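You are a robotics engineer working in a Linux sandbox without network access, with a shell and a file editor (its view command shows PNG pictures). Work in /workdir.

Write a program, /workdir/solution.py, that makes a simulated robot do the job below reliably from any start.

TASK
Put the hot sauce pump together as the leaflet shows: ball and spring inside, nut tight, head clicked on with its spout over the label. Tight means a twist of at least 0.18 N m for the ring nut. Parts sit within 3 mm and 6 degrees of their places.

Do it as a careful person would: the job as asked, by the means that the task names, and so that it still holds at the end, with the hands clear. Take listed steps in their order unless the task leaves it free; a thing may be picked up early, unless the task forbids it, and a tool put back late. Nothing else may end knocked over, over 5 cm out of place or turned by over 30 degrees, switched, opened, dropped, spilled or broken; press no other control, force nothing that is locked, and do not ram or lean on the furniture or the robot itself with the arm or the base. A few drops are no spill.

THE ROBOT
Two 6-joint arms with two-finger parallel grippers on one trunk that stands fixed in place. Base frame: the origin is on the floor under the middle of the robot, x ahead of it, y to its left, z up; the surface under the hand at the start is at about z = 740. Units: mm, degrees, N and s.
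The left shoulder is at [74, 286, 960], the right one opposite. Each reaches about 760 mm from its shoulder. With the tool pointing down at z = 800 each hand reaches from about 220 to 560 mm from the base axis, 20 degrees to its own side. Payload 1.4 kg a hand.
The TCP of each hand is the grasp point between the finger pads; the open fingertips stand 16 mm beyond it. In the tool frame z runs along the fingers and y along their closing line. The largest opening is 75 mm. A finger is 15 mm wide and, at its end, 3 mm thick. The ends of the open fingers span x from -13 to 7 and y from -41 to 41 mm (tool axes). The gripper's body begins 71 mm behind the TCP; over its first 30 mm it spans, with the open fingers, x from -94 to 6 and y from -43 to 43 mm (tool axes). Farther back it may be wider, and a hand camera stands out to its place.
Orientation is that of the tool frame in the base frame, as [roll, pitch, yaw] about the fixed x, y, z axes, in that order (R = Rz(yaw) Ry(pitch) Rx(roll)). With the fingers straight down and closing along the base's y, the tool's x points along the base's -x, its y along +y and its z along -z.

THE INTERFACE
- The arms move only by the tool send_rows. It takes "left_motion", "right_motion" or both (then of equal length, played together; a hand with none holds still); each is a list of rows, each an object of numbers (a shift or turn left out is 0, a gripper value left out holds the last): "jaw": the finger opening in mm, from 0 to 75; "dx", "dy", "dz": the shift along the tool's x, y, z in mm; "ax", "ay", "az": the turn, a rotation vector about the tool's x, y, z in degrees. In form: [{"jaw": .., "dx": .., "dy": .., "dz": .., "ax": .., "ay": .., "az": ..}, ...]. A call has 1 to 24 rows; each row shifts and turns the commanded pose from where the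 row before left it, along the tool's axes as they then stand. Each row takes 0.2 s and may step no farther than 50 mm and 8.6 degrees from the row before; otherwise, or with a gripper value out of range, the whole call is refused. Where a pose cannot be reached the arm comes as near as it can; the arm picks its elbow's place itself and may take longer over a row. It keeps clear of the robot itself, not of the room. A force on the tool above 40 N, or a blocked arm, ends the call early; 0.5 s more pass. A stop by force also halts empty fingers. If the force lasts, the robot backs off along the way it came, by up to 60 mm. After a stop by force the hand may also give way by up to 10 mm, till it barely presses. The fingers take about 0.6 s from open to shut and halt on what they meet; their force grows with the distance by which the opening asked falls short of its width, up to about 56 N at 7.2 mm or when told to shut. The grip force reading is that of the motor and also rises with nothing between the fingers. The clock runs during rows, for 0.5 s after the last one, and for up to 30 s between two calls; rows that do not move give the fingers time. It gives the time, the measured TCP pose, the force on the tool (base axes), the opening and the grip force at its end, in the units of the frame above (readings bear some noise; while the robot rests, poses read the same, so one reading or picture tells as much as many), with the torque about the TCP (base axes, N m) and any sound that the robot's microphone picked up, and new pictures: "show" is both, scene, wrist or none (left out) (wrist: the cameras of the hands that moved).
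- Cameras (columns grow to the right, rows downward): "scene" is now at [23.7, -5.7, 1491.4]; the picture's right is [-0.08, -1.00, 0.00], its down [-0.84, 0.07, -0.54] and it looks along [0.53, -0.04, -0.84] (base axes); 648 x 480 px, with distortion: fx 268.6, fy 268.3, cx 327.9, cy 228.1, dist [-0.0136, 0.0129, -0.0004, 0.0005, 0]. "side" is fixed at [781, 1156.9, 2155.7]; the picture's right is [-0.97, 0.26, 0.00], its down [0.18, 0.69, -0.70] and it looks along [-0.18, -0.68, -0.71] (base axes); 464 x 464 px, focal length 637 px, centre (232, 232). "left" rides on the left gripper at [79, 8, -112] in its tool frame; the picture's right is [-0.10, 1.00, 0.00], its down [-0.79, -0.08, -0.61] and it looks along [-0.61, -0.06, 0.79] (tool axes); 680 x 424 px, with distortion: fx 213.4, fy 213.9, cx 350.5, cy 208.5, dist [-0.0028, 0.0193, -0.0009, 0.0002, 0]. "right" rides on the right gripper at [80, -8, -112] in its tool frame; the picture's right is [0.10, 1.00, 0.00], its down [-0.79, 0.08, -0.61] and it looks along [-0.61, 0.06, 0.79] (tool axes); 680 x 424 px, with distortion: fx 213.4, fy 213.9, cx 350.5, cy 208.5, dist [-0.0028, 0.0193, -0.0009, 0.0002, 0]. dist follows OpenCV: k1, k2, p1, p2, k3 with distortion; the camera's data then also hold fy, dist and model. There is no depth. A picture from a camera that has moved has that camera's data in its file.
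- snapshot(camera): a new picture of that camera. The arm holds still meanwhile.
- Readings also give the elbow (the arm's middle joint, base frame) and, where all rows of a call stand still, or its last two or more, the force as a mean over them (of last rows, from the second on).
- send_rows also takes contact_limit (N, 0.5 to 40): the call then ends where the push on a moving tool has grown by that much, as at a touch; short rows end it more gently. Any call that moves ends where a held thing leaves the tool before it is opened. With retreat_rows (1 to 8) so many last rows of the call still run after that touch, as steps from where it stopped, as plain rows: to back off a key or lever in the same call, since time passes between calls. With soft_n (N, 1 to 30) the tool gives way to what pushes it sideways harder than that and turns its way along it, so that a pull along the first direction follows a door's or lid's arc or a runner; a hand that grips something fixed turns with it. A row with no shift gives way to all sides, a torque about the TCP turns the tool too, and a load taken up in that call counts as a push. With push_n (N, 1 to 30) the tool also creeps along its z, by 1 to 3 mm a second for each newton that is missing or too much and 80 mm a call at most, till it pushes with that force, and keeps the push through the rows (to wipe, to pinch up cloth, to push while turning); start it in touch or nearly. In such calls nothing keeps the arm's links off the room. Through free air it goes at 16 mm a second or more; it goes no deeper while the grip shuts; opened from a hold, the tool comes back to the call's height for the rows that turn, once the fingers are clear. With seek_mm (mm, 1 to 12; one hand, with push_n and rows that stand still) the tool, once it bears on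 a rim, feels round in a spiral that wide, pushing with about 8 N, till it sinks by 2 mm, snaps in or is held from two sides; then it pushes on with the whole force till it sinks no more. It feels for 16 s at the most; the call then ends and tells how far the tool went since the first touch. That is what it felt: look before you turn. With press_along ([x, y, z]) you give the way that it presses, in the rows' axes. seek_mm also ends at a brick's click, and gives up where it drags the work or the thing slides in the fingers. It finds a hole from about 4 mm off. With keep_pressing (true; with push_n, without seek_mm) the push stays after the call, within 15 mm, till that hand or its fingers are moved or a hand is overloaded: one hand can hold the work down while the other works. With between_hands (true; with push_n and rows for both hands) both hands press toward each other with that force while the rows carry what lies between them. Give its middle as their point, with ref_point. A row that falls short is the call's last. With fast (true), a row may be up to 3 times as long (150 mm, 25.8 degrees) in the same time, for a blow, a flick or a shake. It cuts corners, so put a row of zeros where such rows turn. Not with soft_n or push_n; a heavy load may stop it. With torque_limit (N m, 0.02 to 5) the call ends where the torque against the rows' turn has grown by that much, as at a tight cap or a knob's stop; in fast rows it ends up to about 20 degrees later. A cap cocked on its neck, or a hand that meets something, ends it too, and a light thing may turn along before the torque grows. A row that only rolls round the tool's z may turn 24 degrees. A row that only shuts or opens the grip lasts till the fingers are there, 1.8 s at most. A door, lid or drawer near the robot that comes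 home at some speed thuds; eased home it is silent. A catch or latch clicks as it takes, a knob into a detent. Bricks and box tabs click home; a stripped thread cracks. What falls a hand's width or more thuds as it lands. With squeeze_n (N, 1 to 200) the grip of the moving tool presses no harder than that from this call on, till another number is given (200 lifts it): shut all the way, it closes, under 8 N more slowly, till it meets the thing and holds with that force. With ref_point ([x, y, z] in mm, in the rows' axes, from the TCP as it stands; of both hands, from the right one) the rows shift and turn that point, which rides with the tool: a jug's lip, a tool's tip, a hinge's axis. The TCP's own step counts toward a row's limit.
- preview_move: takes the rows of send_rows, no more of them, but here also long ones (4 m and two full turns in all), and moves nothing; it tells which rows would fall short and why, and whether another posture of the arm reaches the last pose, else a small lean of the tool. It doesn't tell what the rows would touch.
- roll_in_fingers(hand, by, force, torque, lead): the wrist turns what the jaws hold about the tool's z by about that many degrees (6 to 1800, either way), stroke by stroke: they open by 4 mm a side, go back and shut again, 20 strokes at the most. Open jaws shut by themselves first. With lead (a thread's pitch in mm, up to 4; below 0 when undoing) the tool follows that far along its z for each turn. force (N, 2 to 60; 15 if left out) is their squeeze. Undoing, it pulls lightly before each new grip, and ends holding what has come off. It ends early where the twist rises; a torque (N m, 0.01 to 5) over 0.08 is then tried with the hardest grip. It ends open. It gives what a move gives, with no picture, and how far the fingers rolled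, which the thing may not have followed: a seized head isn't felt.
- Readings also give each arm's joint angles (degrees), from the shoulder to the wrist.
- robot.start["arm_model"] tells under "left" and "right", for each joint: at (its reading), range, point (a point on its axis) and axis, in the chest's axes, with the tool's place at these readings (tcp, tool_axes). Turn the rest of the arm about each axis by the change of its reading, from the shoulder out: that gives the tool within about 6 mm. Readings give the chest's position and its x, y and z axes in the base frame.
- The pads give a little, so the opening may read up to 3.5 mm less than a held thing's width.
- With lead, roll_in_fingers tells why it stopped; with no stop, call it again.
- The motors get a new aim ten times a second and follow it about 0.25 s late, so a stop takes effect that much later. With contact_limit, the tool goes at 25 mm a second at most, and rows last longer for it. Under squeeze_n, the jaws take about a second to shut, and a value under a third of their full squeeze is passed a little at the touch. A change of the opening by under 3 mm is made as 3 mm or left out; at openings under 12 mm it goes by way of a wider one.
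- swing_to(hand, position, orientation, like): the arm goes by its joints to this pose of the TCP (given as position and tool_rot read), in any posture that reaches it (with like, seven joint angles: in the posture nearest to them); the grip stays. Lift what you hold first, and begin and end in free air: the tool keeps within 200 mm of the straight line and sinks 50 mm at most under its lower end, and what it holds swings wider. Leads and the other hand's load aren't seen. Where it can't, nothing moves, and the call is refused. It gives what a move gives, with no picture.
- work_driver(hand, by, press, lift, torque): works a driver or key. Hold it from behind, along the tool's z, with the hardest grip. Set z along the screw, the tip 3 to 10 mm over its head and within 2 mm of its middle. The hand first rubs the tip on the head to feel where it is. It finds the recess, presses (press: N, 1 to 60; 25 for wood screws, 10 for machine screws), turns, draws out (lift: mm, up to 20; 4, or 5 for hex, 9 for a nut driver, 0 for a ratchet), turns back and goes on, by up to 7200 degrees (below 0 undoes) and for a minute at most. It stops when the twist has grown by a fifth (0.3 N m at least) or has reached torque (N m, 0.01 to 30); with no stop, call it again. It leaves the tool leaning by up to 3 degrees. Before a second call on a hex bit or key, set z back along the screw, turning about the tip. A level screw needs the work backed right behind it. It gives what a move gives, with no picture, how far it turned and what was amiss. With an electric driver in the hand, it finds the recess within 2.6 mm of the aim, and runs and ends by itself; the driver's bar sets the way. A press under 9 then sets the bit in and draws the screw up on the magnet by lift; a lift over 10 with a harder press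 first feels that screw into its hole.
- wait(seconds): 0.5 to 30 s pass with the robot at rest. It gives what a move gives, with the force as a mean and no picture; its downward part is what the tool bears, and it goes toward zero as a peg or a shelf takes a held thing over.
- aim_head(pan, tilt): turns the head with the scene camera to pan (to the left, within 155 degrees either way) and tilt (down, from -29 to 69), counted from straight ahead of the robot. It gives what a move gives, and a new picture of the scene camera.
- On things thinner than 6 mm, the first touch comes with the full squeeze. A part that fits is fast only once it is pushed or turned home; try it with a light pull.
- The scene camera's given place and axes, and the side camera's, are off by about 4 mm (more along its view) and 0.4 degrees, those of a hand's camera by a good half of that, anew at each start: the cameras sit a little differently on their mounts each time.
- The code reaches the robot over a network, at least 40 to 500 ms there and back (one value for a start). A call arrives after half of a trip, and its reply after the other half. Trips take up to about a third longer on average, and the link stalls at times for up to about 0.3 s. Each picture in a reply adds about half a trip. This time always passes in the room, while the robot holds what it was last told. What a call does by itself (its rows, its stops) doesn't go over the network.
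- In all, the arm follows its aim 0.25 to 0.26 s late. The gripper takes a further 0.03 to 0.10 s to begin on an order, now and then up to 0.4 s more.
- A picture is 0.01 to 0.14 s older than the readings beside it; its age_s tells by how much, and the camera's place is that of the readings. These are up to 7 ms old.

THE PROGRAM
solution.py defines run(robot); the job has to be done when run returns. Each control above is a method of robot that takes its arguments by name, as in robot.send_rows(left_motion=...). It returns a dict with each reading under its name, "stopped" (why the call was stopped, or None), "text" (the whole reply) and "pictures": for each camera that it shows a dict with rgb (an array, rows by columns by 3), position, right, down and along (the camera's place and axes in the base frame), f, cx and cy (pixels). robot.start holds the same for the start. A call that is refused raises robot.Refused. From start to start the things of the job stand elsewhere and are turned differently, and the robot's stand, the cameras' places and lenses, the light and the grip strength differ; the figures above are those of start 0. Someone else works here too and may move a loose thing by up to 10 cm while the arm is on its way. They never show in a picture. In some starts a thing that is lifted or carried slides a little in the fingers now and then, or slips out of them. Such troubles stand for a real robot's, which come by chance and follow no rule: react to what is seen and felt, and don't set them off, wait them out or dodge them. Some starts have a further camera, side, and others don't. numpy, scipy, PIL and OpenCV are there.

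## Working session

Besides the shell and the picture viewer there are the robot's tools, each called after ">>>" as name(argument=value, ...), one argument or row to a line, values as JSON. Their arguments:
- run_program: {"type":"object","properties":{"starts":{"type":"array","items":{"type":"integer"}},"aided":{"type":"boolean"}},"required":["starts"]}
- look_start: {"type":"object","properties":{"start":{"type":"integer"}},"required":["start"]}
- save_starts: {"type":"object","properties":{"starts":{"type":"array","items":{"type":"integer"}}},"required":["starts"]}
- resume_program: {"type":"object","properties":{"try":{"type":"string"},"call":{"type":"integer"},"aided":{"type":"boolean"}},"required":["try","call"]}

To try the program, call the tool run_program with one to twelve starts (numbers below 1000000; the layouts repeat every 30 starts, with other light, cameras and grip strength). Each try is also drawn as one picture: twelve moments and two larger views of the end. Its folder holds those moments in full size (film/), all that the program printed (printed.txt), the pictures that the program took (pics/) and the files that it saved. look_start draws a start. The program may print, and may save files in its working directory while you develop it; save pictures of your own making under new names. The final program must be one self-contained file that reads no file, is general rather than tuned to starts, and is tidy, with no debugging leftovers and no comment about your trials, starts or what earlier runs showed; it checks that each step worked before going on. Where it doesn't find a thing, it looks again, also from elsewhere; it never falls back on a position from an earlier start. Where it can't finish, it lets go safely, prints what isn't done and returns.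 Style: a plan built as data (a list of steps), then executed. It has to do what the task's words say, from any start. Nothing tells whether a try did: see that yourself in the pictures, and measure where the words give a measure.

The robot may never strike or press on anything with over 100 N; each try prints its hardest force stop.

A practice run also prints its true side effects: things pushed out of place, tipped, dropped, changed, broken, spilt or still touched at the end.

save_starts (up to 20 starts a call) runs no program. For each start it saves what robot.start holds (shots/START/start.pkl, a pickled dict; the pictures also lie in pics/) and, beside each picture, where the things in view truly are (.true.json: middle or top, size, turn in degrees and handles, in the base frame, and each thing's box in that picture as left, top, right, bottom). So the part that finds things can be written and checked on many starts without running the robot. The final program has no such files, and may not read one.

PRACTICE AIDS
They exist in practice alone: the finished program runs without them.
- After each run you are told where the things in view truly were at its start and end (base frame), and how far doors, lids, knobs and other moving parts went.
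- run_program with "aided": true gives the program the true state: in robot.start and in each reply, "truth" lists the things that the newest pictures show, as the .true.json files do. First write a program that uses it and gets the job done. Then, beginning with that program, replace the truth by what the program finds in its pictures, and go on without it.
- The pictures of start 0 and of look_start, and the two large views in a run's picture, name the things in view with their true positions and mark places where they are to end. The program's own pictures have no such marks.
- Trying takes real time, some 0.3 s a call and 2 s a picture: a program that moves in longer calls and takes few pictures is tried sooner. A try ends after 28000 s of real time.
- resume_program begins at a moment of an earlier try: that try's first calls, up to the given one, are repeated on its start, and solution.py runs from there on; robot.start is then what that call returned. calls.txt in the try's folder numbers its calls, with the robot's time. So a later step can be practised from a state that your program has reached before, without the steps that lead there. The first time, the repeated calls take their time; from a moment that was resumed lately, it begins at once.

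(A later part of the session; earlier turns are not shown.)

```bash
cd /workdir; cat src/j_find.py src/k_scout.py
```

```text
# --------------------------------------------------------------------------- finding things
# Each picture's cue is laid over level slices above the table and averaged with the other pictures'.
# Where a slice shows the thing's cross-section, its edges are fitted to tell whether it is really there.

CELL = 3.0
WORK_AREA = np.array([(190.0, -660.0), (860.0, 560.0)])
GROUND = np.stack(np.meshgrid(*[np.arange(low, high, CELL) for low, high in WORK_AREA.T], [TABLE], indexing="ij"), -1)[:, :, 0]
SEARCH_RANGE = 680.0
LEAFLET_FROM = 560.0


def cue_image(view, cue, table_colour):
    red, green, blue = np.moveaxis(view.colour / table_colour + 0.05, -1, 0)
    if cue == "dark":
        return step_up(-np.maximum.reduce([red, green, blue]), -0.72, 0.1)
    if cue == "white":
        return step_up(np.minimum.reduce([red, green, blue]), 1.22, 0.1)
    if cue == "red":
        return step_up(1 - green / red, 0.3, 0.1) * step_up(blue / green, 0.8, 0.1)
    if cue == "blue":
        return step_up(1 - red / blue, 0.25, 0.1)
    if cue == "bench":
        return np.maximum(step_up(1 - blue / red, 0.2, 0.08), step_up(1 - np.maximum(red, blue) / green, 0.1, 0.05))
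    return step_up(view.texture(1.2), 0.55, 0.3)


def stances(name):
    """Poses in which a thing may rest over the origin, each with the heights at which to look for it."""
    kind = KINDS[name]
    yaws = np.arange(-125, -55, 2.5) if name == LEAFLET else np.arange(0, kind.symmetry or 1, 7.5)
    found = [(frame(axes=turn(yaw * Z)), kind.levels) for yaw in yaws]
    if kind.lying:
        found += [(frame(axes=turn(yaw * Z)) @ on_side(name), (round(kind.lying[0] - 2),)) for yaw in range(0, 360, 15)]
    return found


def cross_section(name, stance, level):
    """Weights that compare a slice's cells within the thing with those around it."""
    kind = KINDS[name]
    reach = int((max(kind.radius, kind.height / 2 * is_lying(stance)) + 24) / CELL)
    cells = CELL * np.stack(np.mgrid[-reach:reach + 1, -reach:reach + 1], -1)
    shape = Shape(kind.shape.solids[:1]) if name in BULKY else kind.shape
    outside = shape.distance(carry(inverse(stance), np.dstack([cells, np.full(cells.shape[:2], level)])))
    within, around = outside < 1, (outside > 7) & (outside < 17)
    return (within / within.sum()).astype(np.float32), (around / around.sum()).astype(np.float32)


def slice_at(cells, evidence):
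    """The share of the pictures that show the cue, and that show a bench, at each cell."""
    sums = np.tile((0.02, 0.0, 0.1), cells.shape[:2] + (1,))
    for view, back, images in evidence:
        ahead = carry(back, cells)
        distance = np.linalg.norm(ahead, axis=-1)
        seen = (distance < SEARCH_RANGE) & (ahead[..., 2] > 0.42 * distance)
        values = sampled(images, view.pixels(ahead[seen]))
        values[:, :2] *= values[:, 2:]
        sums[seen] += values * nearness(distance[seen])[:, None]
    return (sums[..., :2] / sums[..., 2:]).astype(np.float32)


def nearness(distance):
    return (400 / np.maximum(distance, 240)) ** 2


@dataclass
class Shot:
    hand: str
    joints: np.ndarray
    view: View


@dataclass
class Candidate:
    pose: np.ndarray
    match: float        # how well the slices show it
    score: float = 0.0  # how well its edges fit

    def rating(self):
        return self.score + 0.25 * self.match


def distinct(name, a, b):
    """Whether two poses of a thing differ by more than a fit would make up."""
    kind = KINDS[name]
    step = gap(a @ frame(kind.height / 2 * Z), b @ frame(kind.height / 2 * Z))
    turned = abs(wrap(step[5], kind.symmetry)) if kind.symmetry else angle_between(a[:3, 2], b[:3, 2])
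    return norm(np.r_[step[:3] / 22, turned / 45]) > 1


class Finder:
    def __init__(self, world):
        self.world = world

    def floors(self, name):
        """The cells of each level surface on which a thing may stand, and which of them are free."""
        world = self.world
        others = world.standing()
        raised = -world.nodes[JAR].pose[2, 3] if world.nodes[JAR].parent == name else 0.0
        floors = [(GROUND + raised * Z, GROUND[..., 0] > (LEAFLET_FROM if name == LEAFLET else 0))]
        for other in others:
            if KINDS[other].plate and name not in BULKY:
                pose = world.pose(other)
                i, j = np.maximum((pose[:2, 3] - 130 - WORK_AREA[0]) // CELL, 0).astype(int)
                cells = GROUND[i:i + 87, j:j + 87] + (pose[2, 3] + KINDS[other].plate - TABLE) * Z
                floors.append((cells, KINDS[other].shape.solids[0].across(carry(inverse(pose), cells)) < 4))
        for cells, free in floors:
            for other in others:
                free &= KINDS[other].shape.distance(carry(inverse(world.pose(other)), cells + 7 * Z)) > 3.5
        return floors

    def unexplained(self, shot, cue):
        """The part of a picture that shows neither the gripper nor anything known, flat tops apart."""
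        world, free = self.world, shot.view.free.copy()
        for name in world.known():
            pose, kind = inverse(world.camera_at(shot)) @ world.pose(name), KINDS[name]
            for solid in kind.shape.solids[:1 if name == BOARD else None]:
                ahead = carry(pose, Shape([solid]).edges(inverse(pose)[:3, 3], 6.0)[0])
                ahead = ahead[(ahead[:, 2] > 20) & (np.linalg.norm(ahead[:, :2], axis=1) < 6 * ahead[:, 2])]
                if len(ahead) > 2:
                    hull = cv2.convexHull(np.round(shot.view.pixels(ahead)).astype(np.int32))
                    cv2.polylines(free, [hull], True, 0, 9)
                    if not (kind.plate and solid is kind.shape.solids[0] and cue != kind.cue):
                        cv2.fillConvexPoly(free, hull, 0)
        return free

    def evidence(self, shots, cue):
        """For each picture: its view, the base frame in its camera's, and the images of the cue, of the benches
        beside the table and of what is unexplained."""
        found = []
        for shot in shots:
            table_colour = self.table_colour(shot)
            images = [cue_image(shot.view, key, table_colour) for key in (cue, "bench")] + [self.unexplained(shot, cue)]
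            found.append((shot.view, inverse(self.world.camera_at(shot)), np.dstack(images).astype(np.float32)))
        return found

    def table_colour(self, shot):
        ahead = carry(inverse(self.world.camera_at(shot)), GROUND[20:160:6, 30:-30:6])
        pixels = shot.view.pixels(ahead[shot.view.shows(ahead)])
        return np.median(sampled(shot.view.colour, pixels) if len(pixels) > 20 else shot.view.colour[:200].reshape(-1, 3), 0)

    def guesses(self, name, shots, middle, radius):
        """The likeliest poses of a thing within the radius of a place: standing, lying, or showing only its foot."""
        evidence, options = self.evidence(shots, KINDS[name].cue), stances(name)
        peaks = {"standing": [], "foot": [], "lying": []}
        for cells, free in self.floors(name):
            free &= np.linalg.norm((cells - middle)[..., :2], axis=-1) < radius
            slices = {z: slice_at(cells + z * Z, evidence) for z in {z for _, levels in options for z in levels}}
            for stance, levels in options:
                sections = [cross_section(name, stance, level) for level in levels]
                matches = [cv2.filter2D(slices[z][..., 0], -1, a - b) for z, (a, b) in zip(levels, sections)]
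                on_bench = cv2.filter2D(slices[levels[0]][..., 1], -1, sections[0][1])
                sorts = {"lying" if is_lying(stance) else "standing": np.mean(matches, 0)}
                sorts.update({"foot": matches[0]} if len(levels) > 1 else {})
                for sort, match in sorts.items():
                    match = free * (match - on_bench)
                    tops = (match == ndimage.maximum_filter(match, 9)) & (match > max(0.6 * match.max(), 0.12))
                    peaks[sort] += [Candidate(frame(cells[i, j]) @ stance, match[i, j])
                                    for i, j in np.argwhere(tops[4:-4, 4:-4]) + 4]
        found = []
        for most, group in zip((4, 3, 3), peaks.values()):
            group.sort(key=lambda peak: -peak.match)
            room = len(found) + most
            for peak in group:
                if len(found) < room and peak.match > 0.65 * group[0].match:
                    if all(distinct(name, peak.pose, other.pose) for other in found):
                        found.append(peak)
        return found

    def trial(self, name, pose, shots, most):
        """A copy of the world with the thing fitted to the pictures that show it best, and their mean score."""
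        world = copy.deepcopy(self.world)
        world.put(name, pose, ON_TABLE)
        kind, ranked, total, weights = KINDS[name], [], 0.0, 0.05
        for shot in shots:
            ahead = inverse(world.camera_at(shot)) @ pose
            if norm(ahead[:3, 3]) < SEARCH_RANGE:
                world.revisit(shot)
                share = edges_in(shot.view, kind.shape, ahead, world.blockers(camera_of(shot.hand), name), 6.0).share
                ranked.append((share ** 2 * nearness(norm(ahead[:3, 3])), shot))
        for weight, shot in sorted(ranked, key=lambda entry: -entry[0])[:most]:
            if weight > 0.08:
                world.revisit(shot)
                fit = world.fit(shot.view, shot.hand, name)
                if fit.score > GOOD_FIT:
                    world.absorb(shot.hand, name, fit)
                total, weights = total + weight * fit.score, weights + weight
        for hand in HANDS:
            world.revisit(Shot(hand, self.world.joints[hand], None))
        return total / weights, world

    def candidates(self, name, shots, middle, radius):
        """The poses at which the pictures may show a thing that is not known, the best first."""
        found = self.guesses(name, shots, middle, radius)
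        for candidate in found:
            candidate.score, world = self.trial(name, candidate.pose, shots, 4)
            candidate.pose = world.pose(name)
        return sorted(found, key=lambda candidate: -candidate.rating())

    def accept(self, name, pose, shots):
        self.world.adopt(self.trial(name, pose, shots, 12)[1])

    def label_vote(self, shots):
        """Above zero if the pictures show the label on the side of the jar where it is expected, or none opposite."""
        vote = 0.0
        for side in (1, -1):
            red, weight = 0.0, 0.0
            for shot in shots:
                pose = inverse(self.world.camera_at(shot)) @ self.world.pose(JAR)
                ahead = carry(pose, LABEL * (side, side, 1))
                facing = side * pose[:3, 1] @ unit(ahead.mean(0))
                seen = shot.view.shows(ahead)
                if facing > 0.1 and seen.sum() > 6:
                    image = cue_image(shot.view, "red", self.table_colour(shot))
                    red += facing * sampled(image, shot.view.pixels(ahead[seen])).sum() / len(seen)
                    weight += facing * seen.mean()
            vote += side * (red - 0.2 * weight) / max(weight, 1.0)
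        return vote


# --------------------------------------------------------------------------- going round and searching

# Heading toward the middle, reach, height, tilt and roll of the tool for a first look over the table.
SURVEY = ((-25, 300, 1000, 2, 0), (-12, 430, 1000, 14, 15), (20, 440, 1000, 15, -10),
          (22, 260, 1000, -2, 0), (45, 420, 1000, 12, -35), (55, 330, 980, 0, 35))
OUTLOOKS = [(heading, reach, height, np.interp(reach, (300, 540), (0, 35)), roll) for heading, reach, height, roll in
            itertools.product(range(-45, 76, 15), range(220, 541, 80), (905, 990), (-55, 0, 55))]
NEARBY = 170.0
SURE_FIT = 0.56


def outlook(hand, heading, reach, height, tilt, roll):
    m = MIRROR[hand]
    place = flat(SHOULDER[hand]) + reach * toward(m * heading) + height * Z
    return posture_for(hand, frame(place, pointing(m * heading, tilt) @ turn(m * roll * Z)))


class Scout:
    def __init__(self, robot):
        self.world = World()
        self.rig = Rig(robot, self.world)
        self.eyes = Eyes(self.rig, self.world)
        self.planner = Planner(self.world)
        self.finder = Finder(self.world)
        self.last_seen = {}

    def note(self, *things):
        pass

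    def travel(self, hand, posture, **options):
        rig = self.rig
        if room_in_joints(posture) < -2:
            raise Trouble(f"the {hand} arm cannot reach that far")
        rig.trim[hand] = np.zeros(6)
        rig.play(hand, self.planner.route(hand, rig.goal[hand], posture, rig.width(hand)), **options)

    def is_parked(self, hand):
        return np.abs(self.rig.goal[hand] - PARKED).max() < 5

    def park(self, hand):
        if not self.is_parked(hand):
            self.travel(hand, PARKED)
            self.rig.anchor(hand)

    def go_to(self, hand, pose):
        """Make way for a hand, take it to a pose and look from there."""
        self.park(other_hand(hand))
        self.travel(hand, posture_for(hand, pose))
        self.rig.anchor(hand)
        return self.settle(hand, pose, fade=8)

    def settle(self, hand, pose, ignore=None, **options):
        """Ease to a pose in free air and look from there."""
        self.rig.ease(hand, pose, show="wrist", **options)
        self.rig.learn_sag(hand)
        return self.eyes.study(hand, ignore)

    def tour(self, stops):
        """A picture from each of these hands and postures."""
        shots = []
        for hand, posture in sorted(stops, key=lambda stop: (stop[0], stop[1][0])):
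            self.park(other_hand(hand))
            if self.rig.width(hand) < OPEN - 3:
                self.rig.set_jaw(hand, OPEN)
            self.travel(hand, posture, show="wrist")
            self.eyes.study(hand)
            shots.append(Shot(hand, self.world.joints[hand], self.eyes.view))
        return shots

    def best_outlooks(self, points, count):
        """Hands and postures that between them see the points from close by and from several sides."""
        world, obstacles, stops, sight = self.world, self.planner.obstacles(), [], []
        for hand in HANDS:
            postures = np.array([outlook(hand, *entry) for entry in OUTLOOKS])
            postures = postures[room_in_joints(postures) > 5]
            for posture in postures[self.planner.clearance(hand, postures, hand_spheres(OPEN), obstacles) > 28]:
                camera = tool_pose(hand, posture) @ world.nodes[camera_of(hand)].pose
                ahead = carry(inverse(camera), points)
                seen = self.eyes.open_view[hand].shows(ahead)
                for name in world.standing():
                    back = inverse(world.pose(name))
                    seen[seen] = KINDS[name].shape.depth(carry(back, camera[:3, 3]), carry(back, points[seen])) < 0.5
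                stops.append((hand, posture))
                sight.append(seen * np.minimum(230 / np.linalg.norm(ahead, axis=1), 1) ** 2)
        chosen, sight, wanted = [], np.array(sight), np.ones(len(points))
        places = np.array([tool_pose(*stop)[:3, 3] for stop in stops])
        for _ in range(count):
            best = (sight @ wanted).argmax()
            chosen.append(stops[best])
            wanted = wanted * (1 - 0.7 * sight[best])
            sight[np.linalg.norm(places - places[best], axis=1) < 70] *= 0.1
        return chosen

    def lose(self, name):
        """Note that a thing, with all that it carries, is not where it was thought to be."""
        world = self.world
        self.last_seen[name] = place = world.pose(name)[:3, 3]
        if name == world.root(JAR):
            top = max(world.pose(part)[2, 3] + KINDS[part].height for part in world.known() if world.root(part) == name)
            self.planner.shunned[name] = (Shape([Round(195, TABLE, top)]), frame(flat(place)), math.inf)
        world.forget(name)

    def search(self, name):
        """Unless a thing is known, look for it: round its last place, then all over the table. Tells if it is known."""
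        world, shots = self.world, []
        likely = self.last_seen.get(name, world.pose(BOARD)[:3, 3] if BOARD in world.known() else None)
        for middle, radius, count in ((likely, NEARBY, 5), (TABLE * Z, math.inf, 14)):
            if name not in world.known() and middle is not None:
                cells = GROUND[:170:10, ::10].reshape(-1, 3) + 20 * Z
                cells = cells[np.linalg.norm((cells - middle)[:, :2], axis=1) < 0.7 * radius]
                shots += self.tour(self.best_outlooks(cells, count)) if len(cells) else []
                self.identify(name, shots, middle, radius)
        return name in world.known()

    def locate(self, name):
        if not self.search(name):
            raise Trouble(f"the {name} is nowhere to be seen")

    def locate_all(self):
        """Find whatever is missing, so that nothing gets put on it or pushed into it."""
        for name, kind in KINDS.items():
            if kind.pinch:
                self.locate(name)

    def identify(self, name, shots, middle=TABLE * Z, radius=math.inf):
        """Find a thing in the pictures; where they leave a doubt, closer ones are added to them."""
        found = self.finder.candidates(name, shots, middle, radius)
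        self.note("found", name, found)
        rivals = [other for other in found if other.rating() > found[0].rating() - 0.12][:3]
        if found and (found[0].score < SURE_FIT or any(distinct(name, found[0].pose, other.pose) for other in rivals)):
            places = np.array([carry(other.pose, KINDS[name].height / 2 * Z) for other in rivals])
            shots += self.tour(self.best_outlooks(places, 4))
            found = self.finder.candidates(name, shots, middle, radius)
            self.note("found", name, found)
        if found and found[0].score > GOOD_FIT + 0.05:
            self.finder.accept(name, found[0].pose, shots)
            self.planner.shunned.pop(name, None)
            if name == self.world.root(JAR):
                self.find_label(shots)

    def find_label(self, shots):
        """Turn the jar's frame so that the label is on its -y side."""
        world, vote = self.world, self.finder.label_vote(shots)
        if abs(vote) < 0.1:
            sides = carry(world.pose(JAR), [(0, -85, 65), (0, 85, 65)])
            vote = self.finder.label_vote(shots + self.tour(self.best_outlooks(sides, 4)))
        self.note("label vote", vote)
        if vote < 0:
            node = world.nodes[world.root(JAR)]
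            node.pose = node.pose @ frame(axes=turn(180 * Z))

    def survey(self):
        rig = self.rig
        for hand in HANDS:
            rig.anchor(hand)
            rig.play(hand, spaced(hand, [rig.goal[hand], np.r_[PARKED[0], RAISED[1:]]]))
            self.park(hand)
        shots = self.tour([(hand, outlook(hand, *entry)) for hand in HANDS for entry in SURVEY])
        for name in KINDS:
            if name == LEAFLET:
                for guess in self.finder.guesses(name, shots, TABLE * Z, math.inf)[:1]:
                    self.world.put(name, guess.pose, ON_TABLE)
            elif name not in self.world.known():
                self.identify(name, shots)
        self.locate_all()
```

```bash
cd /workdir; cat src/l_handling.py
```

```text
# --------------------------------------------------------------------------- taking, carrying and putting down

IN_HAND = (0.8, 0.25, 0.8, 0.6, 1.5, 1.0)
PUT_DOWN = (3.0, 3.0, 0.15, 0.1, 0.1, 3.0)
DRAGGED = (15.0, 15.0, 0.15, 0.1, 0.1, 6.0)
PICK_TOLERANCE = (1.8, 2.5, 1.6)
JAR_FRICTION = 6.0
LOW_VIEW = 33.0         # with the tool leaning more than this, its camera sees things nearly edge on


def first_in_reach(hand, poses):
    return next((pose for pose in poses if room_in_joints(posture_for(hand, pose)) > 0), poses[-1])


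def raised(hand, pose):
    return first_in_reach(hand, [moved(pose, rise * Z) for rise in (80, 65, 50, 30, 0)])


class Handler(Scout):
    def __init__(self, robot):
        super().__init__(robot)
        self.pinch = dict.fromkeys(HANDS)

    def expect(self, hand, name):
        """Make sure that the latest picture, or one from close by, shows a thing where it should be."""
        start = self.rig.target(hand)
        others = [start @ frame((12, 0, -10)), raised(hand, start @ frame((0, 10, -15)))]
        while self.eyes.scores.get(name, 0) <= GOOD_FIT:
            if not others:
                self.give_lost(name)
            self.settle(hand, others.pop(0), fade=6)

    def give_lost(self, name):
        if self.world.nodes[name].parent is None:
            self.lose(name)
        raise Trouble(f"the {name} is not where it was")

    def holds(self, hand):
        pinch = self.pinch[hand]
        return pinch is not None and max(pinch.width - 5, 0.4 * pinch.width) < self.rig.width(hand) < pinch.width + 3.5

    def close_on(self, name, move):
        """Bring the open fingers round a thing, watching it, and shut them."""
        hand, rig, world = move.hand, self.rig, self.world

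        def tool(back=0.0):
            return world.pose(name) @ move.grip @ frame(-back * Z)

        rig.set_jaw(hand, wide_opening(move.pinch))
        self.go_to(hand, raised(hand, tool(HOVER)) if angle_between(tool()[:3, 2], -Z) > LOW_VIEW else tool(HOVER))
        self.expect(hand, name)
        for back in (HOVER, HOVER / 2):
            if norm(gap(rig.target(hand), tool(back))[:3]) > 15:
                if self.settle(hand, tool(back), fade=10).get(name, 1) < GLIMPSE:
                    self.expect(hand, name)
                    self.settle(hand, tool(back), fade=10)
        self.planner.failed.append((hand, tool()))
        for attempt in range(6):
            scores = self.settle(hand, tool(), shake=0.9)
            miss = carry(inverse(world.pose(hand)), tool()[:3, 3])
            self.note("pick miss", miss)
            if scores.get(name, 1) < GLIMPSE:
                self.give_lost(name)
            off = (np.abs(miss) / PICK_TOLERANCE).max() / (1 + 0.15 * attempt + (name == JAR))
            if off < 1:
                break
        if off > 2:
            raise Trouble(f"the fingers do not get round the {name}")
        self.pinch[hand] = move.pinch
        rig.set_jaw(hand, 0, squeeze_n=move.pinch.squeeze)
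        rig.hold(hand, 2)
        self.note("grip", rig.width(hand), rig.reply[hand + "_grip_force"])
        if not self.holds(hand):
            raise Trouble(f"the fingers did not close on the {name}")
        self.planner.failed.clear()

    def pick(self, name, move):
        hand, rig, world = move.hand, self.rig, self.world
        self.close_on(name, move)
        pose, tool = world.pose(name), world.pose(hand)
        off_middle = carry(inverse(tool) @ pose, move.pinch.height * Z)[1]
        world.put(name, moved(pose, -off_middle * tool[:3, 1]), IN_HAND, hand)
        self.lift(hand, name)

    def lift(self, hand, name):
        """Raise the held thing straight up, until it is clear of all that it was in or on."""
        world, foot = self.world, self.world.pose(name)[:3, 3]
        tops = [world.pose(other)[2, 3] + KINDS[other].height for other in world.standing()
                if norm(flat(world.pose(other)[:3, 3] - foot)) < 20]
        rise = max([LIFT] + [top + 15 - foot[2] for top in tops])
        poses = [moved(self.rig.target(hand), share * rise * Z) for share in np.linspace(1, 0, 11)]
        self.settle(hand, first_in_reach(hand, poses), pace=4, fade=6)
        self.check_hold(hand, name)

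    def check_hold(self, hand, name):
        if not self.holds(hand):
            raise Trouble(f"the {name} slipped out of the fingers")

    def inspect(self, hand, name, tool):
        """Look at the held thing from places near a tool pose until it shows how it sits in the fingers."""
        for vantage in self.planner.vantages(hand, name, tool):
            self.go_to(hand, vantage)
            self.check_hold(hand, name)
            for slack in (0.0, 1.5):
                strict = self.world.cov.copy()
                self.world.slacken(name, slack)
                self.eyes.track(hand, name, closely=True)
                if self.eyes.scores.get(name, 0) > GOOD_FIT or name == BALL:
                    return
                self.world.cov = strict
        raise Trouble(f"the {name} has slid in the fingers")

    def tool_for(self, hand, name, goal):
        """The tool pose that brings the held thing to the goal."""
        return goal @ inverse(self.world.nodes[name].pose)

    def miss(self, name, goal):
        return gap(self.world.pose(name), goal)

    def withdraw(self, hand, distance=HOVER):
        """Draw the hand back along its fingers, or else straight up, and look."""
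        start = self.rig.target(hand)
        ways = [start @ frame(-share * distance * Z) for share in (1, 0.6)] + [moved(start, 0.6 * distance * Z), start]
        self.rig.trim[hand] = np.zeros(6)
        return self.settle(hand, first_in_reach(hand, ways), pace=5, fade=4, shake=0.8)

    def let_go(self, hand, name, pose, spread, parent=None):
        """Open the fingers, draw back, and tell whether the thing is seen at this pose."""
        opening = wide_opening(self.pinch[hand])
        self.rig.set_jaw(hand, min(self.pinch[hand].width + 8, opening))
        self.rig.set_jaw(hand, opening)
        self.pinch[hand] = None
        self.world.put(name, pose, spread, parent)
        return self.withdraw(hand).get(name, 0) > GOOD_FIT

    def set_down(self, hand, name, goal):
        def above(height):
            return moved(goal, height * Z)

        self.go_to(hand, self.tool_for(hand, name, above(LIFT - 5)))
        self.check_hold(hand, name)
        self.eyes.track(hand, name, closely=True)
        self.settle(hand, self.tool_for(hand, name, above(7)), fade=10)
        depth = 0.5
        for _ in range(2):
            self.rig.ease(hand, self.tool_for(hand, name, above(-depth)), pace=2, shake=0.7, fade=6, show="wrist")
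            self.eyes.study(hand)
            self.note("set down", self.miss(name, goal))
            if self.miss(name, goal)[2] < 2:
                break
            depth += self.miss(name, goal)[2]
        if not self.let_go(hand, name, moved(goal, flat(self.miss(name, goal))), PUT_DOWN):
            self.expect(hand, name)

    def relay(self, name, hands, **options):
        """Stand a thing at a free place near these hands."""
        move = self.planner.relay(name, hands, **options)
        if not move.hand:
            raise Trouble(f"neither hand can move the {name}")
        self.note("relay", name, move.hand, move.cost, move.goal()[:2, 3], angle_between(move.grip[:3, 2], -Z))
        self.pick(name, move)
        self.set_down(move.hand, name, move.goal())

    def drag_jar(self, end):
        """Slide the jar toward a place, as far as one grip on its wall takes it."""
        rig, world, move = self.rig, self.world, self.planner.best_drag(end)
        if not move.hand:
            raise Trouble("neither hand can reach the jar")
        hand = move.hand
        self.note("drag", hand, move.cost, move.grip[:3, 3], angle_between(move.grip[:3, 2], -Z), move.goal()[:2, 3])
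        self.close_on(JAR, move)
        start, grip = world.pose(hand), inverse(world.pose(hand)) @ world.pose(JAR)
        way = flat(move.goal()[:3, 3] - world.pose(JAR)[:3, 3])
        count, lag = math.ceil(norm(way) / 45), np.zeros(3)
        for step in range(1, count + 2):
            pose = moved(start, min(step / count, 1) * way)
            try:
                rig.ease(hand, pose, pace=5, shake=0.6, fade=2, force=JAR_FRICTION * unit(way) + 0.2 * lag)
            except Trouble:
                rig.anchor(hand)
                break
            behind = gap(pose, world.pose(hand))[:3]
            self.note("dragged", gap(pose, world.pose(hand)), lag, rig.reply[hand + "_wrist_force"])
            lag += behind
            if (step == count and norm(behind) < 15) or norm(behind) > 45 or norm(lag) > 80 or not self.holds(hand):
                break
        world.put(JAR, on_table(world.pose(hand) @ grip), DRAGGED)
        rig.goal[hand] = world.posture(hand)
        rig.ease(hand, rig.target(hand), fade=8)
        if not self.let_go(hand, JAR, on_table(world.pose(hand) @ grip), DRAGGED):
            self.expect(hand, JAR)

    def fetch_jar(self):
        """Bring the jar to where an arm can stand over it; parts in its way are stood aside first."""
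        for _ in range(12):
            self.locate_all()
            pose = self.world.pose(JAR)
            stops, blocking = self.planner.jar_path()
            self.note("jar path", np.array(stops)[:, :2].tolist(), blocking)
            ahead = [stop for stop in stops if norm(stop - pose[:3, 3]) > 20]
            if not ahead:
                return
            if blocking:
                lane = [self.planner.obstacle(JAR, frame(place, pose[:3, :3]))
                        for a, b in zip(stops, stops[1:]) for place in np.linspace(a, b, int(norm(b - a) / 30) + 2)]
                self.relay(blocking[0], HANDS, reserved=lane)
            else:
                self.drag_jar(ahead[0])
        raise Trouble("the jar does not come within reach")

    def put_back(self, hand, name):
        """Try to stand what a hand holds at a free place; tells whether it is out of the hand and known."""
        for _ in range(2):
            if self.world.held_by(hand) and self.holds(hand):
                try:
                    self.rig.anchor(hand)
                    self.lift(hand, name)
                    self.set_down(hand, name, self.planner.resting_place(hand, name))
                    return True
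                except Trouble as trouble:
                    print(f"putting the {name} back: {trouble}")
        return False

    def recover(self):
        """After trouble: put down what is still held, and take the hands out of the way."""
        for hand in HANDS:
            self.rig.hold(hand)
            if not self.put_back(hand, self.world.held_by(hand)) and not self.is_parked(hand):
                if self.world.held_by(hand):
                    self.lose(self.world.held_by(hand))
                if self.pinch[hand]:
                    self.rig.set_jaw(hand, max(wide_opening(self.pinch[hand]), self.rig.width(hand) + 8))
                self.pinch[hand] = None
                self.withdraw(hand)
                self.rig.anchor(hand)
```

```bash
cd /workdir; cat src/m_assembly.py src/n_main.py; cat dev/hook.py dev/d1.py dev/d2.py dev/ed.py
```

```text
# --------------------------------------------------------------------------- putting the pump together

BLOCKED = 5.2           # a part that stays this far above its aim rests on something
JUST_RELEASED = (1.5, 1.5, 3.0, 1.5, 1.5, 3.0)
SEATED = (0.6, 0.6, 0.3, 0.2, 0.2, 4.0)
# Parts whose outline is lost in the barrel: the radius and height of a ring in there that each of them lights up,
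# and how bright that ring is then at least, against the barrel's wall.
INSIDE = {BALL: (3.0, 18.0, 0.4), SPRING: (11.5, 29.0, 0.54)}
NUT_TORQUE = 0.25
NUT_PITCH = 3.0
NUT_HEAD_START = 25.0           # degrees by which the wrist is turned back before it rolls the nut
NUT_LEVELS = (25.0, 16.0)       # on the thread's start, and home
HEAD_PUSHES = (10, 16, 21, 25, 29, 33, 37, 44, 52, 60)
SPOUT_PLAY = 2.5


@dataclass
class Fitting:
    """How a part goes to its place. Each level is a height of the part's foot in the frame of its base."""
    part: str
    base: str
    mouth: float            # the level at which it is lined up, just short of entering
    play: float             # how far off the axis it may be there
    way: tuple              # the levels that it has to get down to
    further: tuple          # levels that it is taken to if it goes freely; it drops the rest of the way
    seat: float
    guide: str = None       # the part on whose axis it is lined up, if that is not its base
    steepest: float = 20.0  # the tool's greatest tilt


class Worker(Handler):
    def __init__(self, robot):
        super().__init__(robot)
        self.released = np.zeros(3)     # how far off its seat's axis the latest part was let go
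        self.entered = set()            # the parts that were last let go at their places
        self.clicked = False

    def level(self, base, height, spin=0.0, guide=None):
        """The upright pose at a level, in line with the middle of the guide's top, turned from the jar by the spin."""
        world, guide = self.world, guide or base
        place = flat(carry(world.pose(guide), KINDS[guide].height * Z)) + (world.pose(base)[2, 3] + height) * Z
        return frame(place, on_table(world.pose(JAR))[:3, :3] @ turn(spin * Z))

    def fetch(self, fitting):
        """A move that takes a part to its place; where there is none, the part is first stood within easy reach."""
        name, last = fitting.part, (fitting.mouth, *fitting.way, *fitting.further)[-1]
        goals = [self.level(fitting.base, last, spin) for spin in np.arange(0, 360, KINDS[name].symmetry or 360)]

        def direct(pose):
            return self.planner.best_move(name, pose, goals, fitting.mouth - last + 20, fitting.steepest)

        for _ in range(4):
            self.locate_all()
            move = direct(self.world.pose(name))
            if move.hand:
                return move
            hands = [hand for hand in HANDS if reach_to(hand, goals[0][:3, 3]) < 450]
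            self.relay(name, hands or HANDS, onward=lambda pose: direct(pose).cost)
        raise Trouble(f"the {name} cannot be brought to the jar")

    def insert(self, fitting, move):
        """Line the held part up and lower it, trying again where it catches."""
        hand, name, root = move.hand, fitting.part, self.world.root(JAR)
        spin = turn_of(self.level(JAR, 0)[:3, :3].T @ move.goal()[:3, :3])[2]

        def goal(height):
            return self.level(fitting.base, height, spin, fitting.guide)

        def bring(height, **options):
            """Ease the part to a level; gives what it misses that by."""
            self.rig.ease(hand, self.tool_for(hand, name, goal(height)), show="wrist", **options)
            if height >= fitting.mouth:
                self.rig.learn_sag(hand)
            self.eyes.study(hand, name if name in INSIDE else None)
            self.check_hold(hand, name)
            self.note("brought", height, self.miss(name, goal(height)))
            return self.miss(name, goal(height))

        def sinks(height):
            return bring(height, pace=1.5, shake=0.9, fade=6)[2] < BLOCKED

        def feels_in(height):
            self.rig.feel_down(hand)
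            self.eyes.look(hand)
            return sinks(height)

        for attempt in range(5):
            self.inspect(hand, name, self.tool_for(hand, name, goal(fitting.mouth + 20)))
            score = self.eyes.scores.get(root, 0)
            bring(fitting.mouth + 20, pace=10, fade=8)
            if max(score, self.eyes.scores.get(root, 0)) < GOOD_FIT:
                self.lose(root)
                raise Trouble("the jar is not where it was")
            for tries in range(8):
                miss = bring(fitting.mouth)
                if norm(miss[:2]) < fitting.play * (1 + 0.1 * tries) and abs(miss[2]) < 3:
                    break
            if all(sinks(height) or ((attempt or name == HEAD) and feels_in(height)) for height in fitting.way):
                all(map(sinks, fitting.further))
                return
            bring(fitting.mouth + 20, pace=3)
        raise Trouble(f"the {name} does not go in")

    def press_home(self, hand, fitting):
        """Press the held head down, harder and harder, until it clicks on."""
        rig, name, seat = self.rig, fitting.part, self.level(fitting.base, fitting.seat)
        tool = self.tool_for(hand, name, seat)
        for push in HEAD_PUSHES:
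            try:
                rig.ease(hand, tool, shake=0.3, fade=4, force=-push * Z)
            except Trouble:
                rig.anchor(hand)
            self.note("pressed", push, rig.reply[hand + "_wrist_force"], rig.sounds)
            self.check_hold(hand, name)
            if "snap" in rig.sounds or "click" in rig.sounds:
                break
        else:
            self.settle(hand, moved(tool, 9 * Z), pace=2)
            if self.miss(name, self.level(fitting.base, fitting.seat))[2] > BLOCKED:
                raise Trouble(f"the {name} does not click on")
        self.clicked = True
        self.world.put(name, self.level(fitting.base, fitting.seat), JUST_RELEASED, fitting.base)
        rig.ease(hand, moved(tool, Z), fade=8)

    def install(self, fitting):
        """Take a part to its place and let go of it there."""
        name, world, move = fitting.part, self.world, self.fetch(fitting)
        self.note("fit", name, move.hand, move.cost, angle_between(move.grip[:3, 2], -Z))
        self.entered.discard(name)
        self.pick(name, move)
        self.rig.sounds = ""
        try:
            self.insert(fitting, move)
            if name == HEAD:
                self.press_home(move.hand, fitting)
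        except Trouble:
            off_axis = flat(self.miss(name, self.level(fitting.base, 0))) if fitting.base in world.known() else 99 * X
            if self.holds(move.hand) or norm(off_axis) > 12:
                raise
            print(f"The {name} slipped out over its place.")
        seat = self.level(fitting.base, fitting.seat)
        self.released = np.clip(flat(self.miss(name, seat)), -0.8, 0.8)
        self.entered.add(name)
        self.eyes.ignored |= {name} & set(INSIDE)
        self.let_go(move.hand, name, moved(seat, self.released), JUST_RELEASED, fitting.base)

    def shows_inside(self, name):
        """Look straight down the barrel; tells whether a part shows in it."""
        world, top, options = self.world, self.level(BARREL, 104)[:3, 3], []
        for hand in HANDS:
            axes = pointing(HEADINGS[:, None], (-10, -20)).reshape(-1, 3, 3)
            tools = frames(top + 140 * Z - axes @ world.nodes[camera_of(hand)].pose[:3, 3], axes)
            costs = self.planner.costs(hand, tools, 0, OPEN, self.planner.obstacles())
            options.append((costs.min() + 5 * self.is_parked(hand), hand, tools[costs.argmin()]))
        cost, hand, tool = min(options, key=lambda option: option[0])
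        if not np.isfinite(cost):
            return False
        self.go_to(hand, tool)
        view, barrel = self.eyes.view, world.seen_from(BARREL, camera_of(hand))[0]
        radius, height, least = INSIDE[name]
        ring, wall = (sampled(view.colour, view.pixels(carry(barrel, r * spokes(24) + z * Z))).mean()
                      for r, z in ((radius, height), (14.2, 70)))
        self.note("inside", name, ring / wall, wall)
        return ring > least * wall

    def shows_outside(self, name):
        """Tell whether the latest picture, or one of a few others, shows a part about where it should be."""
        top = carry(self.world.pose(name), (KINDS[name].height + 6) * Z)
        if self.eyes.scores.get(name, 0) < GLIMPSE:
            for stop in self.best_outlooks(top[None], 2):
                self.tour([stop])
                if self.eyes.scores.get(name, 0) > GLIMPSE:
                    break
        return self.eyes.scores.get(name, 0) > GLIMPSE

    def confirm(self, fitting):
        """Make sure that a part is seen on its seat."""
        name, world = fitting.part, self.world
        seen = self.shows_inside(name) if name in INSIDE else self.shows_outside(name)
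        miss = self.miss(name, self.level(fitting.base, fitting.seat))
        amiss = norm(miss[:3]) > 6 or norm(miss[3:5]) > (2.5 if name == LID else 7)
        self.note("confirm", name, seen, self.eyes.scores.get(name), miss)
        self.eyes.ignored.discard(name)
        if not seen:
            self.lose(name)
            raise Trouble(f"the {name} does not show at its place")
        if (amiss and self.eyes.scores.get(name, 0) > 0.48) or (name == HEAD and not self.clicked):
            world.put(name, world.pose(name), JUST_RELEASED)
            raise Trouble(f"the {name} does not sit right")

    def fit(self, fitting):
        """Put a part in its place; one that was let go there and is nowhere else is in, even if it does not show.
        Once the lid is on, the jar and the parts are tracked by it."""
        name, world = fitting.part, self.world
        self.locate(world.root(JAR))
        if name not in self.entered or name in (LID, HEAD) or self.search(name):
            if world.nodes[name].parent != fitting.base:
                self.install(fitting)
            if name != HEAD or not self.clicked:
                self.confirm(fitting)
        if name == LID:
            jar = on_table(world.pose(LID))
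            world.put(LID, moved(jar, fitting.seat * Z), ON_TABLE)
            world.put(JAR, jar, np.full(6, 0.01), LID)
        else:
            world.put(name, moved(self.level(fitting.base, fitting.seat), self.released), SEATED, fitting.base)
        self.eyes.ignored |= {JAR, name} - {LID, BARREL, HEAD}

    def roll_nut(self, hand, degrees):
        """Turn the nut between the fingers; tells whether its twist has stopped them."""
        rig, world = self.rig, self.world
        reply = rig.take(rig.robot.roll_in_fingers(
            hand=hand, by=degrees, force=25, torque=NUT_TORQUE, lead=math.copysign(NUT_PITCH, degrees)))
        rig.lose_aim(hand)
        rig.set_jaw(hand, OPEN)
        rig.anchor(hand)
        height = world.nodes[NUT].pose[2, 3] - math.copysign(reply["fingers rolled"], degrees) * NUT_PITCH / 360
        world.nodes[NUT].pose[2, 3] = np.clip(height, NUT_LEVELS[1], NUT_LEVELS[0])
        self.note("rolled", reply["fingers rolled"], height, rig.sounds)
        return "twist" in (reply["stopped"] or "")

    def tighten(self):
        """Screw the nut down until its twist stops the fingers twice running; if it binds early, back it off."""
        rig, world, stops = self.rig, self.world, 0
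        self.locate(LID)
        hand = min(HANDS, key=lambda hand: reach_to(hand, world.pose(NUT)[:3, 3]))
        axes = pointing(bearing(world.pose(NUT)[:3, 3] - SHOULDER[hand]) + NUT_HEAD_START, 0)

        def tool(above=0.0):
            return frame(carry(world.pose(NUT), (KINDS[NUT].height + above) * Z), axes)

        def centre():
            for _ in range(3):
                self.settle(hand, tool())
                if norm(gap(world.pose(hand), tool())[:3]) < 2:
                    break

        rig.set_jaw(hand, OPEN)
        self.go_to(hand, tool(HOVER))
        self.expect(hand, LID)
        for _ in range(15):
            centre()
            stops = stops + 1 if self.roll_nut(hand, 200) else 0
            if self.eyes.look(hand).get(LID, 0) < GOOD_FIT:
                centre()
                self.withdraw(hand)
                self.expect(hand, LID)
            if stops == 2:
                break
        cocked = stops == 2 and world.nodes[NUT].pose[2, 3] > NUT_LEVELS[1] + 3.5
        if cocked:
            centre()
            self.roll_nut(hand, -120 - (NUT_LEVELS[0] - world.nodes[NUT].pose[2, 3]) * 360 / NUT_PITCH)
        self.settle(hand, tool())
        self.withdraw(hand)
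        if cocked or stops < 2:
            raise Trouble("the nut binds early" if cocked else "the nut does not tighten")

    def aim_spout(self):
        """Look at the spout from above, and turn the head while it is not over the label."""
        rig, world = self.rig, self.world
        for _ in range(4):
            self.locate(LID)
            move = self.planner.best_move(HEAD, world.pose(HEAD), [self.level(HEAD, 0)], 0, 20)
            if not move.hand:
                raise Trouble("neither hand can reach the head")
            world.loosen(HEAD, JUST_RELEASED)
            self.go_to(move.hand, world.pose(HEAD) @ move.grip @ frame(-HOVER * Z))
            self.expect(move.hand, HEAD)
            self.note("spout", self.miss(HEAD, self.level(HEAD, 0)), world.nodes[HEAD].pose[:3, 3])
            if abs(self.miss(HEAD, self.level(HEAD, 0))[5]) < SPOUT_PLAY:
                return
            self.close_on(HEAD, move)
            tool = self.level(HEAD, 0) @ inverse(world.pose(HEAD)) @ world.pose(move.hand)
            rig.ease(move.hand, tool)
            self.let_go(move.hand, HEAD, self.level(HEAD, 0), SEATED, LID)
        raise Trouble("the spout does not stay over the label")

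    def clear_hands(self):
        for hand in HANDS:
            self.park(hand)

    def give_up(self):
        self.recover()
        self.clear_hands()


# --------------------------------------------------------------------------- the job

ATTEMPTS = 10


@dataclass
class Step:
    what: str
    skill: callable
    fitting: Fitting = None


PLAN = [
    Step("find the parts", Worker.survey),
    Step("bring the jar within reach", Worker.fetch_jar),
    Step("put the lid on the jar", Worker.fit,
         Fitting(LID, JAR, mouth=118, play=1.0, way=(106,), further=(), seat=105)),
    Step("put the barrel into the lid", Worker.fit,
         Fitting(BARREL, LID, mouth=35, play=1.2, way=(22, 9, -3, -16), further=(-35, -55), seat=-71)),
    Step("drop the ball into the barrel", Worker.fit,
         Fitting(BALL, BARREL, mouth=108, play=2.0, way=(), further=(), seat=11, steepest=30)),
    Step("put the spring into the barrel", Worker.fit,
         Fitting(SPRING, BARREL, mouth=109, play=1.0, way=(96,), further=(87,), seat=31)),
    Step("put the plunger into the barrel", Worker.fit,
         Fitting(PLUNGER, BARREL, mouth=109, play=0.7, way=(96, 84), further=(72,), seat=71)),
    Step("set the ring nut on the neck", Worker.fit,
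         Fitting(NUT, LID, mouth=86, play=0.7, way=(70, 55, 38, 23), further=(), seat=25, guide=PLUNGER)),
    Step("tighten the ring nut", Worker.tighten),
    Step("put the portion collar over the rod", Worker.fit,
         Fitting(COLLAR, LID, mouth=86, play=0.8, way=(73, 56, 43), further=(37,), seat=37)),
    Step("click the head on", Worker.fit,
         Fitting(HEAD, LID, mouth=86, play=0.6, way=(73,), further=(), seat=66, steepest=10)),
    Step("turn the spout over the label", Worker.aim_spout),
    Step("take the hands away", Worker.clear_hands),
]


def carry_out(worker, step):
    """Try a step until it works, recovering in between; tells whether it did."""
    for attempt in range(ATTEMPTS):
        try:
            if attempt:
                worker.recover()
            step.skill(worker, *[step.fitting] if step.fitting else [])
            return True
        except (Trouble, worker.rig.robot.Refused, ValueError) as trouble:
            print(f"{step.what}: {trouble}")
    return False


def run(robot):
    worker = Worker(robot)
    for index, step in enumerate(PLAN):
        if not carry_out(worker, step):
            print("Not done: " + "; ".join(step.what for step in PLAN[index:]) + ".")
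            carry_out(worker, Step("let go and take the hands away", Worker.give_up))
            return
    print("The pump is together.")

# ======================= development hooks
import sys, os, pickle, time, traceback
np.set_printoptions(precision=2, suppress=True, linewidth=170)
NAME={'steel sauce jar':JAR,'pump lid':LID,'pump barrel':BARREL,'valve ball':BALL,'pump spring':SPRING,'pump plunger':PLUNGER,'ring nut':NUT,'portion collar':COLLAR,'spout head':HEAD,'drying board':BOARD,'pump leaflet':LEAFLET}
def tpose(t):
    T=frame([*t['centre'][:2],t['foot_top_z'][0]],turn(Z*t['yaw']))
    if t['name']=='pump leaflet': return T@frame([0,-96.5,0])
    return T@frame([0,42.5,0]) if t['name']=='spout head' else T
import types
_m=sys.modules['sol']=types.ModuleType('sol')
for _k,_v in list(globals().items()):
    if isinstance(_v,type) and _v.__module__==__name__: _v.__module__='sol'; setattr(_m,_k,_v)
class Dev: studying=False; n=0; calls=0; truth={}; log=[]; fits={}; worker=None; keep=True
class Proxy:
    def __init__(s,r): s._r=r; s.start=r.start; s.Refused=r.Refused; s.upd(r.start)
    def upd(s,x):
        for t in x.get('truth',[]) or []: Dev.truth[NAME.get(t['name'],t['name'])]=t
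    def __getattr__(s,k):
        f=getattr(s._r,k)
        def g(**a):
            Dev.calls+=1; x=f(**a); s.upd(x)
            import re
            m=re.findall(r'(?im)^.*(?:sound|heard|click|thud|crack).*$',x.get('text',''))
            if m: print('   SOUND',m)
            if x.get('stopped'): print('   STOPPED',k,x['stopped'])
            return x
        return g
def tt(*names): return ' | '.join('%s %s z%s yaw%s tilt%s'%(n,[int(c) for c in Dev.truth[n]['centre'][:2]],[int(c) for c in Dev.truth[n]['foot_top_z']],Dev.truth[n]['yaw'],Dev.truth[n]['tilt']) for n in names if n in Dev.truth)
Candidate.__repr__=lambda c:'(%d %d %d m%.2f s%.2f%s)'%(*c.pose[:3,3],c.match,c.score,' L'*int(is_lying(c.pose)))
def _note(self,*a): print('  [%d %.0fs]'%(Dev.calls,self.rig.reply['clock']),*a); sys.stdout.flush()
Scout.note=_note
_fit=World.fit
def _f(self,view,hand,name,shape=None):
    f=_fit(self,view,hand,name,shape)
    if name not in Dev.fits or not Dev.studying: Dev.fits[name]=f
    elif f.score>max(Dev.fits[name].score+.07,.5): print('      shifted',name,'%.2f->%.2f'%(Dev.fits[name].score,f.score),gap(f.pose,Dev.fits[name].pose)); Dev.fits[name]=f
    return f
World.fit=_f
_study=Eyes.study
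def _s(self,hand,*a,**k):
    Dev.fits={}; Dev.n+=1
    if Dev.keep: pickle.dump((hand,{k:v for k,v in self.rig.reply.items() if k!='pictures'}|{'pictures':{hand:self.rig.reply['pictures'][hand]}},self.world),open('w%03d.pkl'%Dev.n,'wb'))
    Dev.studying=True; r=_study(self,hand,*a,**k); v=self.view; Dev.studying=False
    im=cv2.resize((255*(v.colour[:,:,::-1]/255.)**.75).astype(np.uint8),None,fx=2,fy=2,interpolation=cv2.INTER_CUBIC)
    for n,f in Dev.fits.items():
        if f.edges is None: continue
        for p in f.edges.pixels*2+.5: cv2.circle(im,tuple((p*8).astype(int)),7,(0,255,0) if f.score>GOOD_FIT else (255,0,255),-1,cv2.LINE_AA,3)
    cv2.imwrite('o%03d.jpg'%Dev.n,im[::-1,::-1],[1,88])
    print('    pic',Dev.n,hand[0],' '.join('%s %.2f'%x for x in self.scores.items())); return r
Eyes.study=_s
def _bare(v):
    v=copy.copy(v); v.__dict__={k:x for k,x in v.__dict__.items() if k in ('focal','centre','lens','free')}; return v
def ckpt(w,tag):
    r=w.rig.robot; w.rig.robot=None; v=w.eyes.view; w.eyes.view=None; ov=w.eyes.open_view; w.eyes.open_view={h:_bare(x) for h,x in ov.items()}
    pickle.dump(w,open('ck_%s.pkl'%tag,'wb')); w.rig.robot=r; w.eyes.view=v; w.eyes.open_view=ov; print('CKPT',tag,'call',Dev.calls); sys.stdout.flush()
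def restore(robot,path):
    w=pickle.load(open(path,'rb')); w.rig.robot=robot; w.planner.__dict__.setdefault('failed',[]); return w
def begin(robot):
    sys.stdout=open('out.txt','w',buffering=1); return Proxy(robot)
def from_truth(w):
    for n,t in Dev.truth.items():
        if n in KINDS and n not in w.world.known(): w.world.put(n,tpose(t),ON_TABLE)
_sag=Rig.learn_sag
def _ls(self,hand):
    0 and print('      sag goal',self.goal[hand].round(0),'short',self.goal[hand]-self.world.joints[hand]-self.world.error[hand][:6],'trim',self.trim[hand]); _sag(self,hand)
Rig.learn_sag=_ls
def refresh(w):
    w.rig.hold('right',show='both')
    for n in w.world.known():
        if w.world.nodes[n].parent is None and n in Dev.truth and norm(tpose(Dev.truth[n])[:2,3]-w.world.pose(n)[:2,3])>25: print('MOVED',n); w.world.put(n,tpose(Dev.truth[n]),ON_TABLE)


_carry_out=carry_out
def carry_out(worker,step):
    print('=====',step.what); t=time.process_time(); r=_carry_out(worker,step)
    n=step.fitting.part if step.fitting else HEAD if 'spout' in step.what else JAR
    print('  TRUTH',tt(*(KINDS if step in (PLAN[0],PLAN[-1]) else dict.fromkeys([n,JAR,PLUNGER if n in (NUT,COLLAR,HEAD) else n,NUT if 'nut' in step.what else n]))).replace(' | ','\n     | ' if step in (PLAN[0],PLAN[-1]) else ' | '),'cpu %.0f'%(time.process_time()-t))
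    if step is PLAN[0]: print('  FOUND',' | '.join('%s %s'%(k,worker.world.pose(k)[:2,3].round()) for k in worker.world.known()))
    if step in PLAN: ckpt(worker,str(PLAN.index(step)))
    return r
for _c,_k,_i in ((Handler,'pick',0),(Handler,'set_down',1),(Handler,'drag_jar',None)):
    def _w(f=getattr(_c,_k),k=_k,i=_i):
        def g(self,*a,**kw):
            try: return f(self,*a,**kw)
            finally: print('   after',k,tt(JAR if i is None else a[i]))
        return g
    setattr(_c,_k,_w())
_ti=Trouble.__init__
def _tinit(s,*a): _ti(s,*a); print('  !! TROUBLE',*a,'@',' < '.join(f.name for f in traceback.extract_stack()[-2:-8:-1] if f.name not in ('g','_s')))
Trouble.__init__=_tinit
_rec=Handler.recover
def _r2(self):
    e=sys.exc_info(); print('  recover; truth:',tt(*[n for n in KINDS if n not in (LEAFLET,BOARD)])); return _rec(self)
Handler.recover=_r2
_run=run
def run(robot):
    robot=begin(robot)
    try: _run(robot)
    except Exception: traceback.print_exc(file=sys.stdout)
def run(robot):
    robot=begin(robot)
    try:
        w=restore(robot,'/workdir/runs/026_start42/ck_11.pkl'); world=w.world; rng=np.random.default_rng(1)
        w.eyes.ignored|={BOARD}
        for series in range(3):
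            print('SERIES',series,Dev.n+1)
            world.loosen(HEAD,JUST_RELEASED)
            for hand in HANDS:
                p=world.pose(HEAD)[:3,3]+22*Z; h0=bearing(p-SHOULDER[hand])
                for dh in (-70,-35,0,35,70):
                    for tilt,back in ((22,18),(0,18),(-15,35),(35,30)):
                        tool=frame(p,pointing(h0+dh,tilt))@frame(-(back+22)*Z)
                        if np.isfinite(w.planner.costs(hand,tool[None],0,OPEN,w.planner.obstacles())[0]):
                            w.park(other_hand(hand)); w.rig.set_jaw(hand,OPEN) if w.rig.width(hand)<70 else 0
                            w.travel(hand,posture_for(hand,tool)); w.eyes.look(hand)
            print('END',Dev.n,tt(HEAD,LID))
            if series==2: break
            for k in range(2):
                goal=world.pose(HEAD)@frame(axes=turn(60*Z)); move=w.planner.best_move(HEAD,world.pose(HEAD),[goal],0,20)
                w.close_on(HEAD,move); w.rig.ease(move.hand,goal@inverse(world.pose(HEAD))@world.pose(move.hand),pace=12)
                w.let_go(move.hand,HEAD,goal,(1,1,1,2,2,6),LID)
    except Exception: traceback.print_exc(file=sys.stdout)
import os; os.chdir('/workdir')
def sub(path,a,b):
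    import glob
    path=glob.glob('src/%s*'%path)[0] if len(path)==1 else path
    s=open(path).read(); assert s.count(a)==1,(path,s.count(a),a); open(path,'w').write(s.replace(a,b))
def cut(path,a,b,new):
    import glob
    path=glob.glob('src/%s*'%path)[0] if len(path)==1 else path
    s=open(path).read(); i=s.index(a); j=s.index(b,i) if b else len(s); open(path,'w').write(s[:i]+new+s[j:])
```

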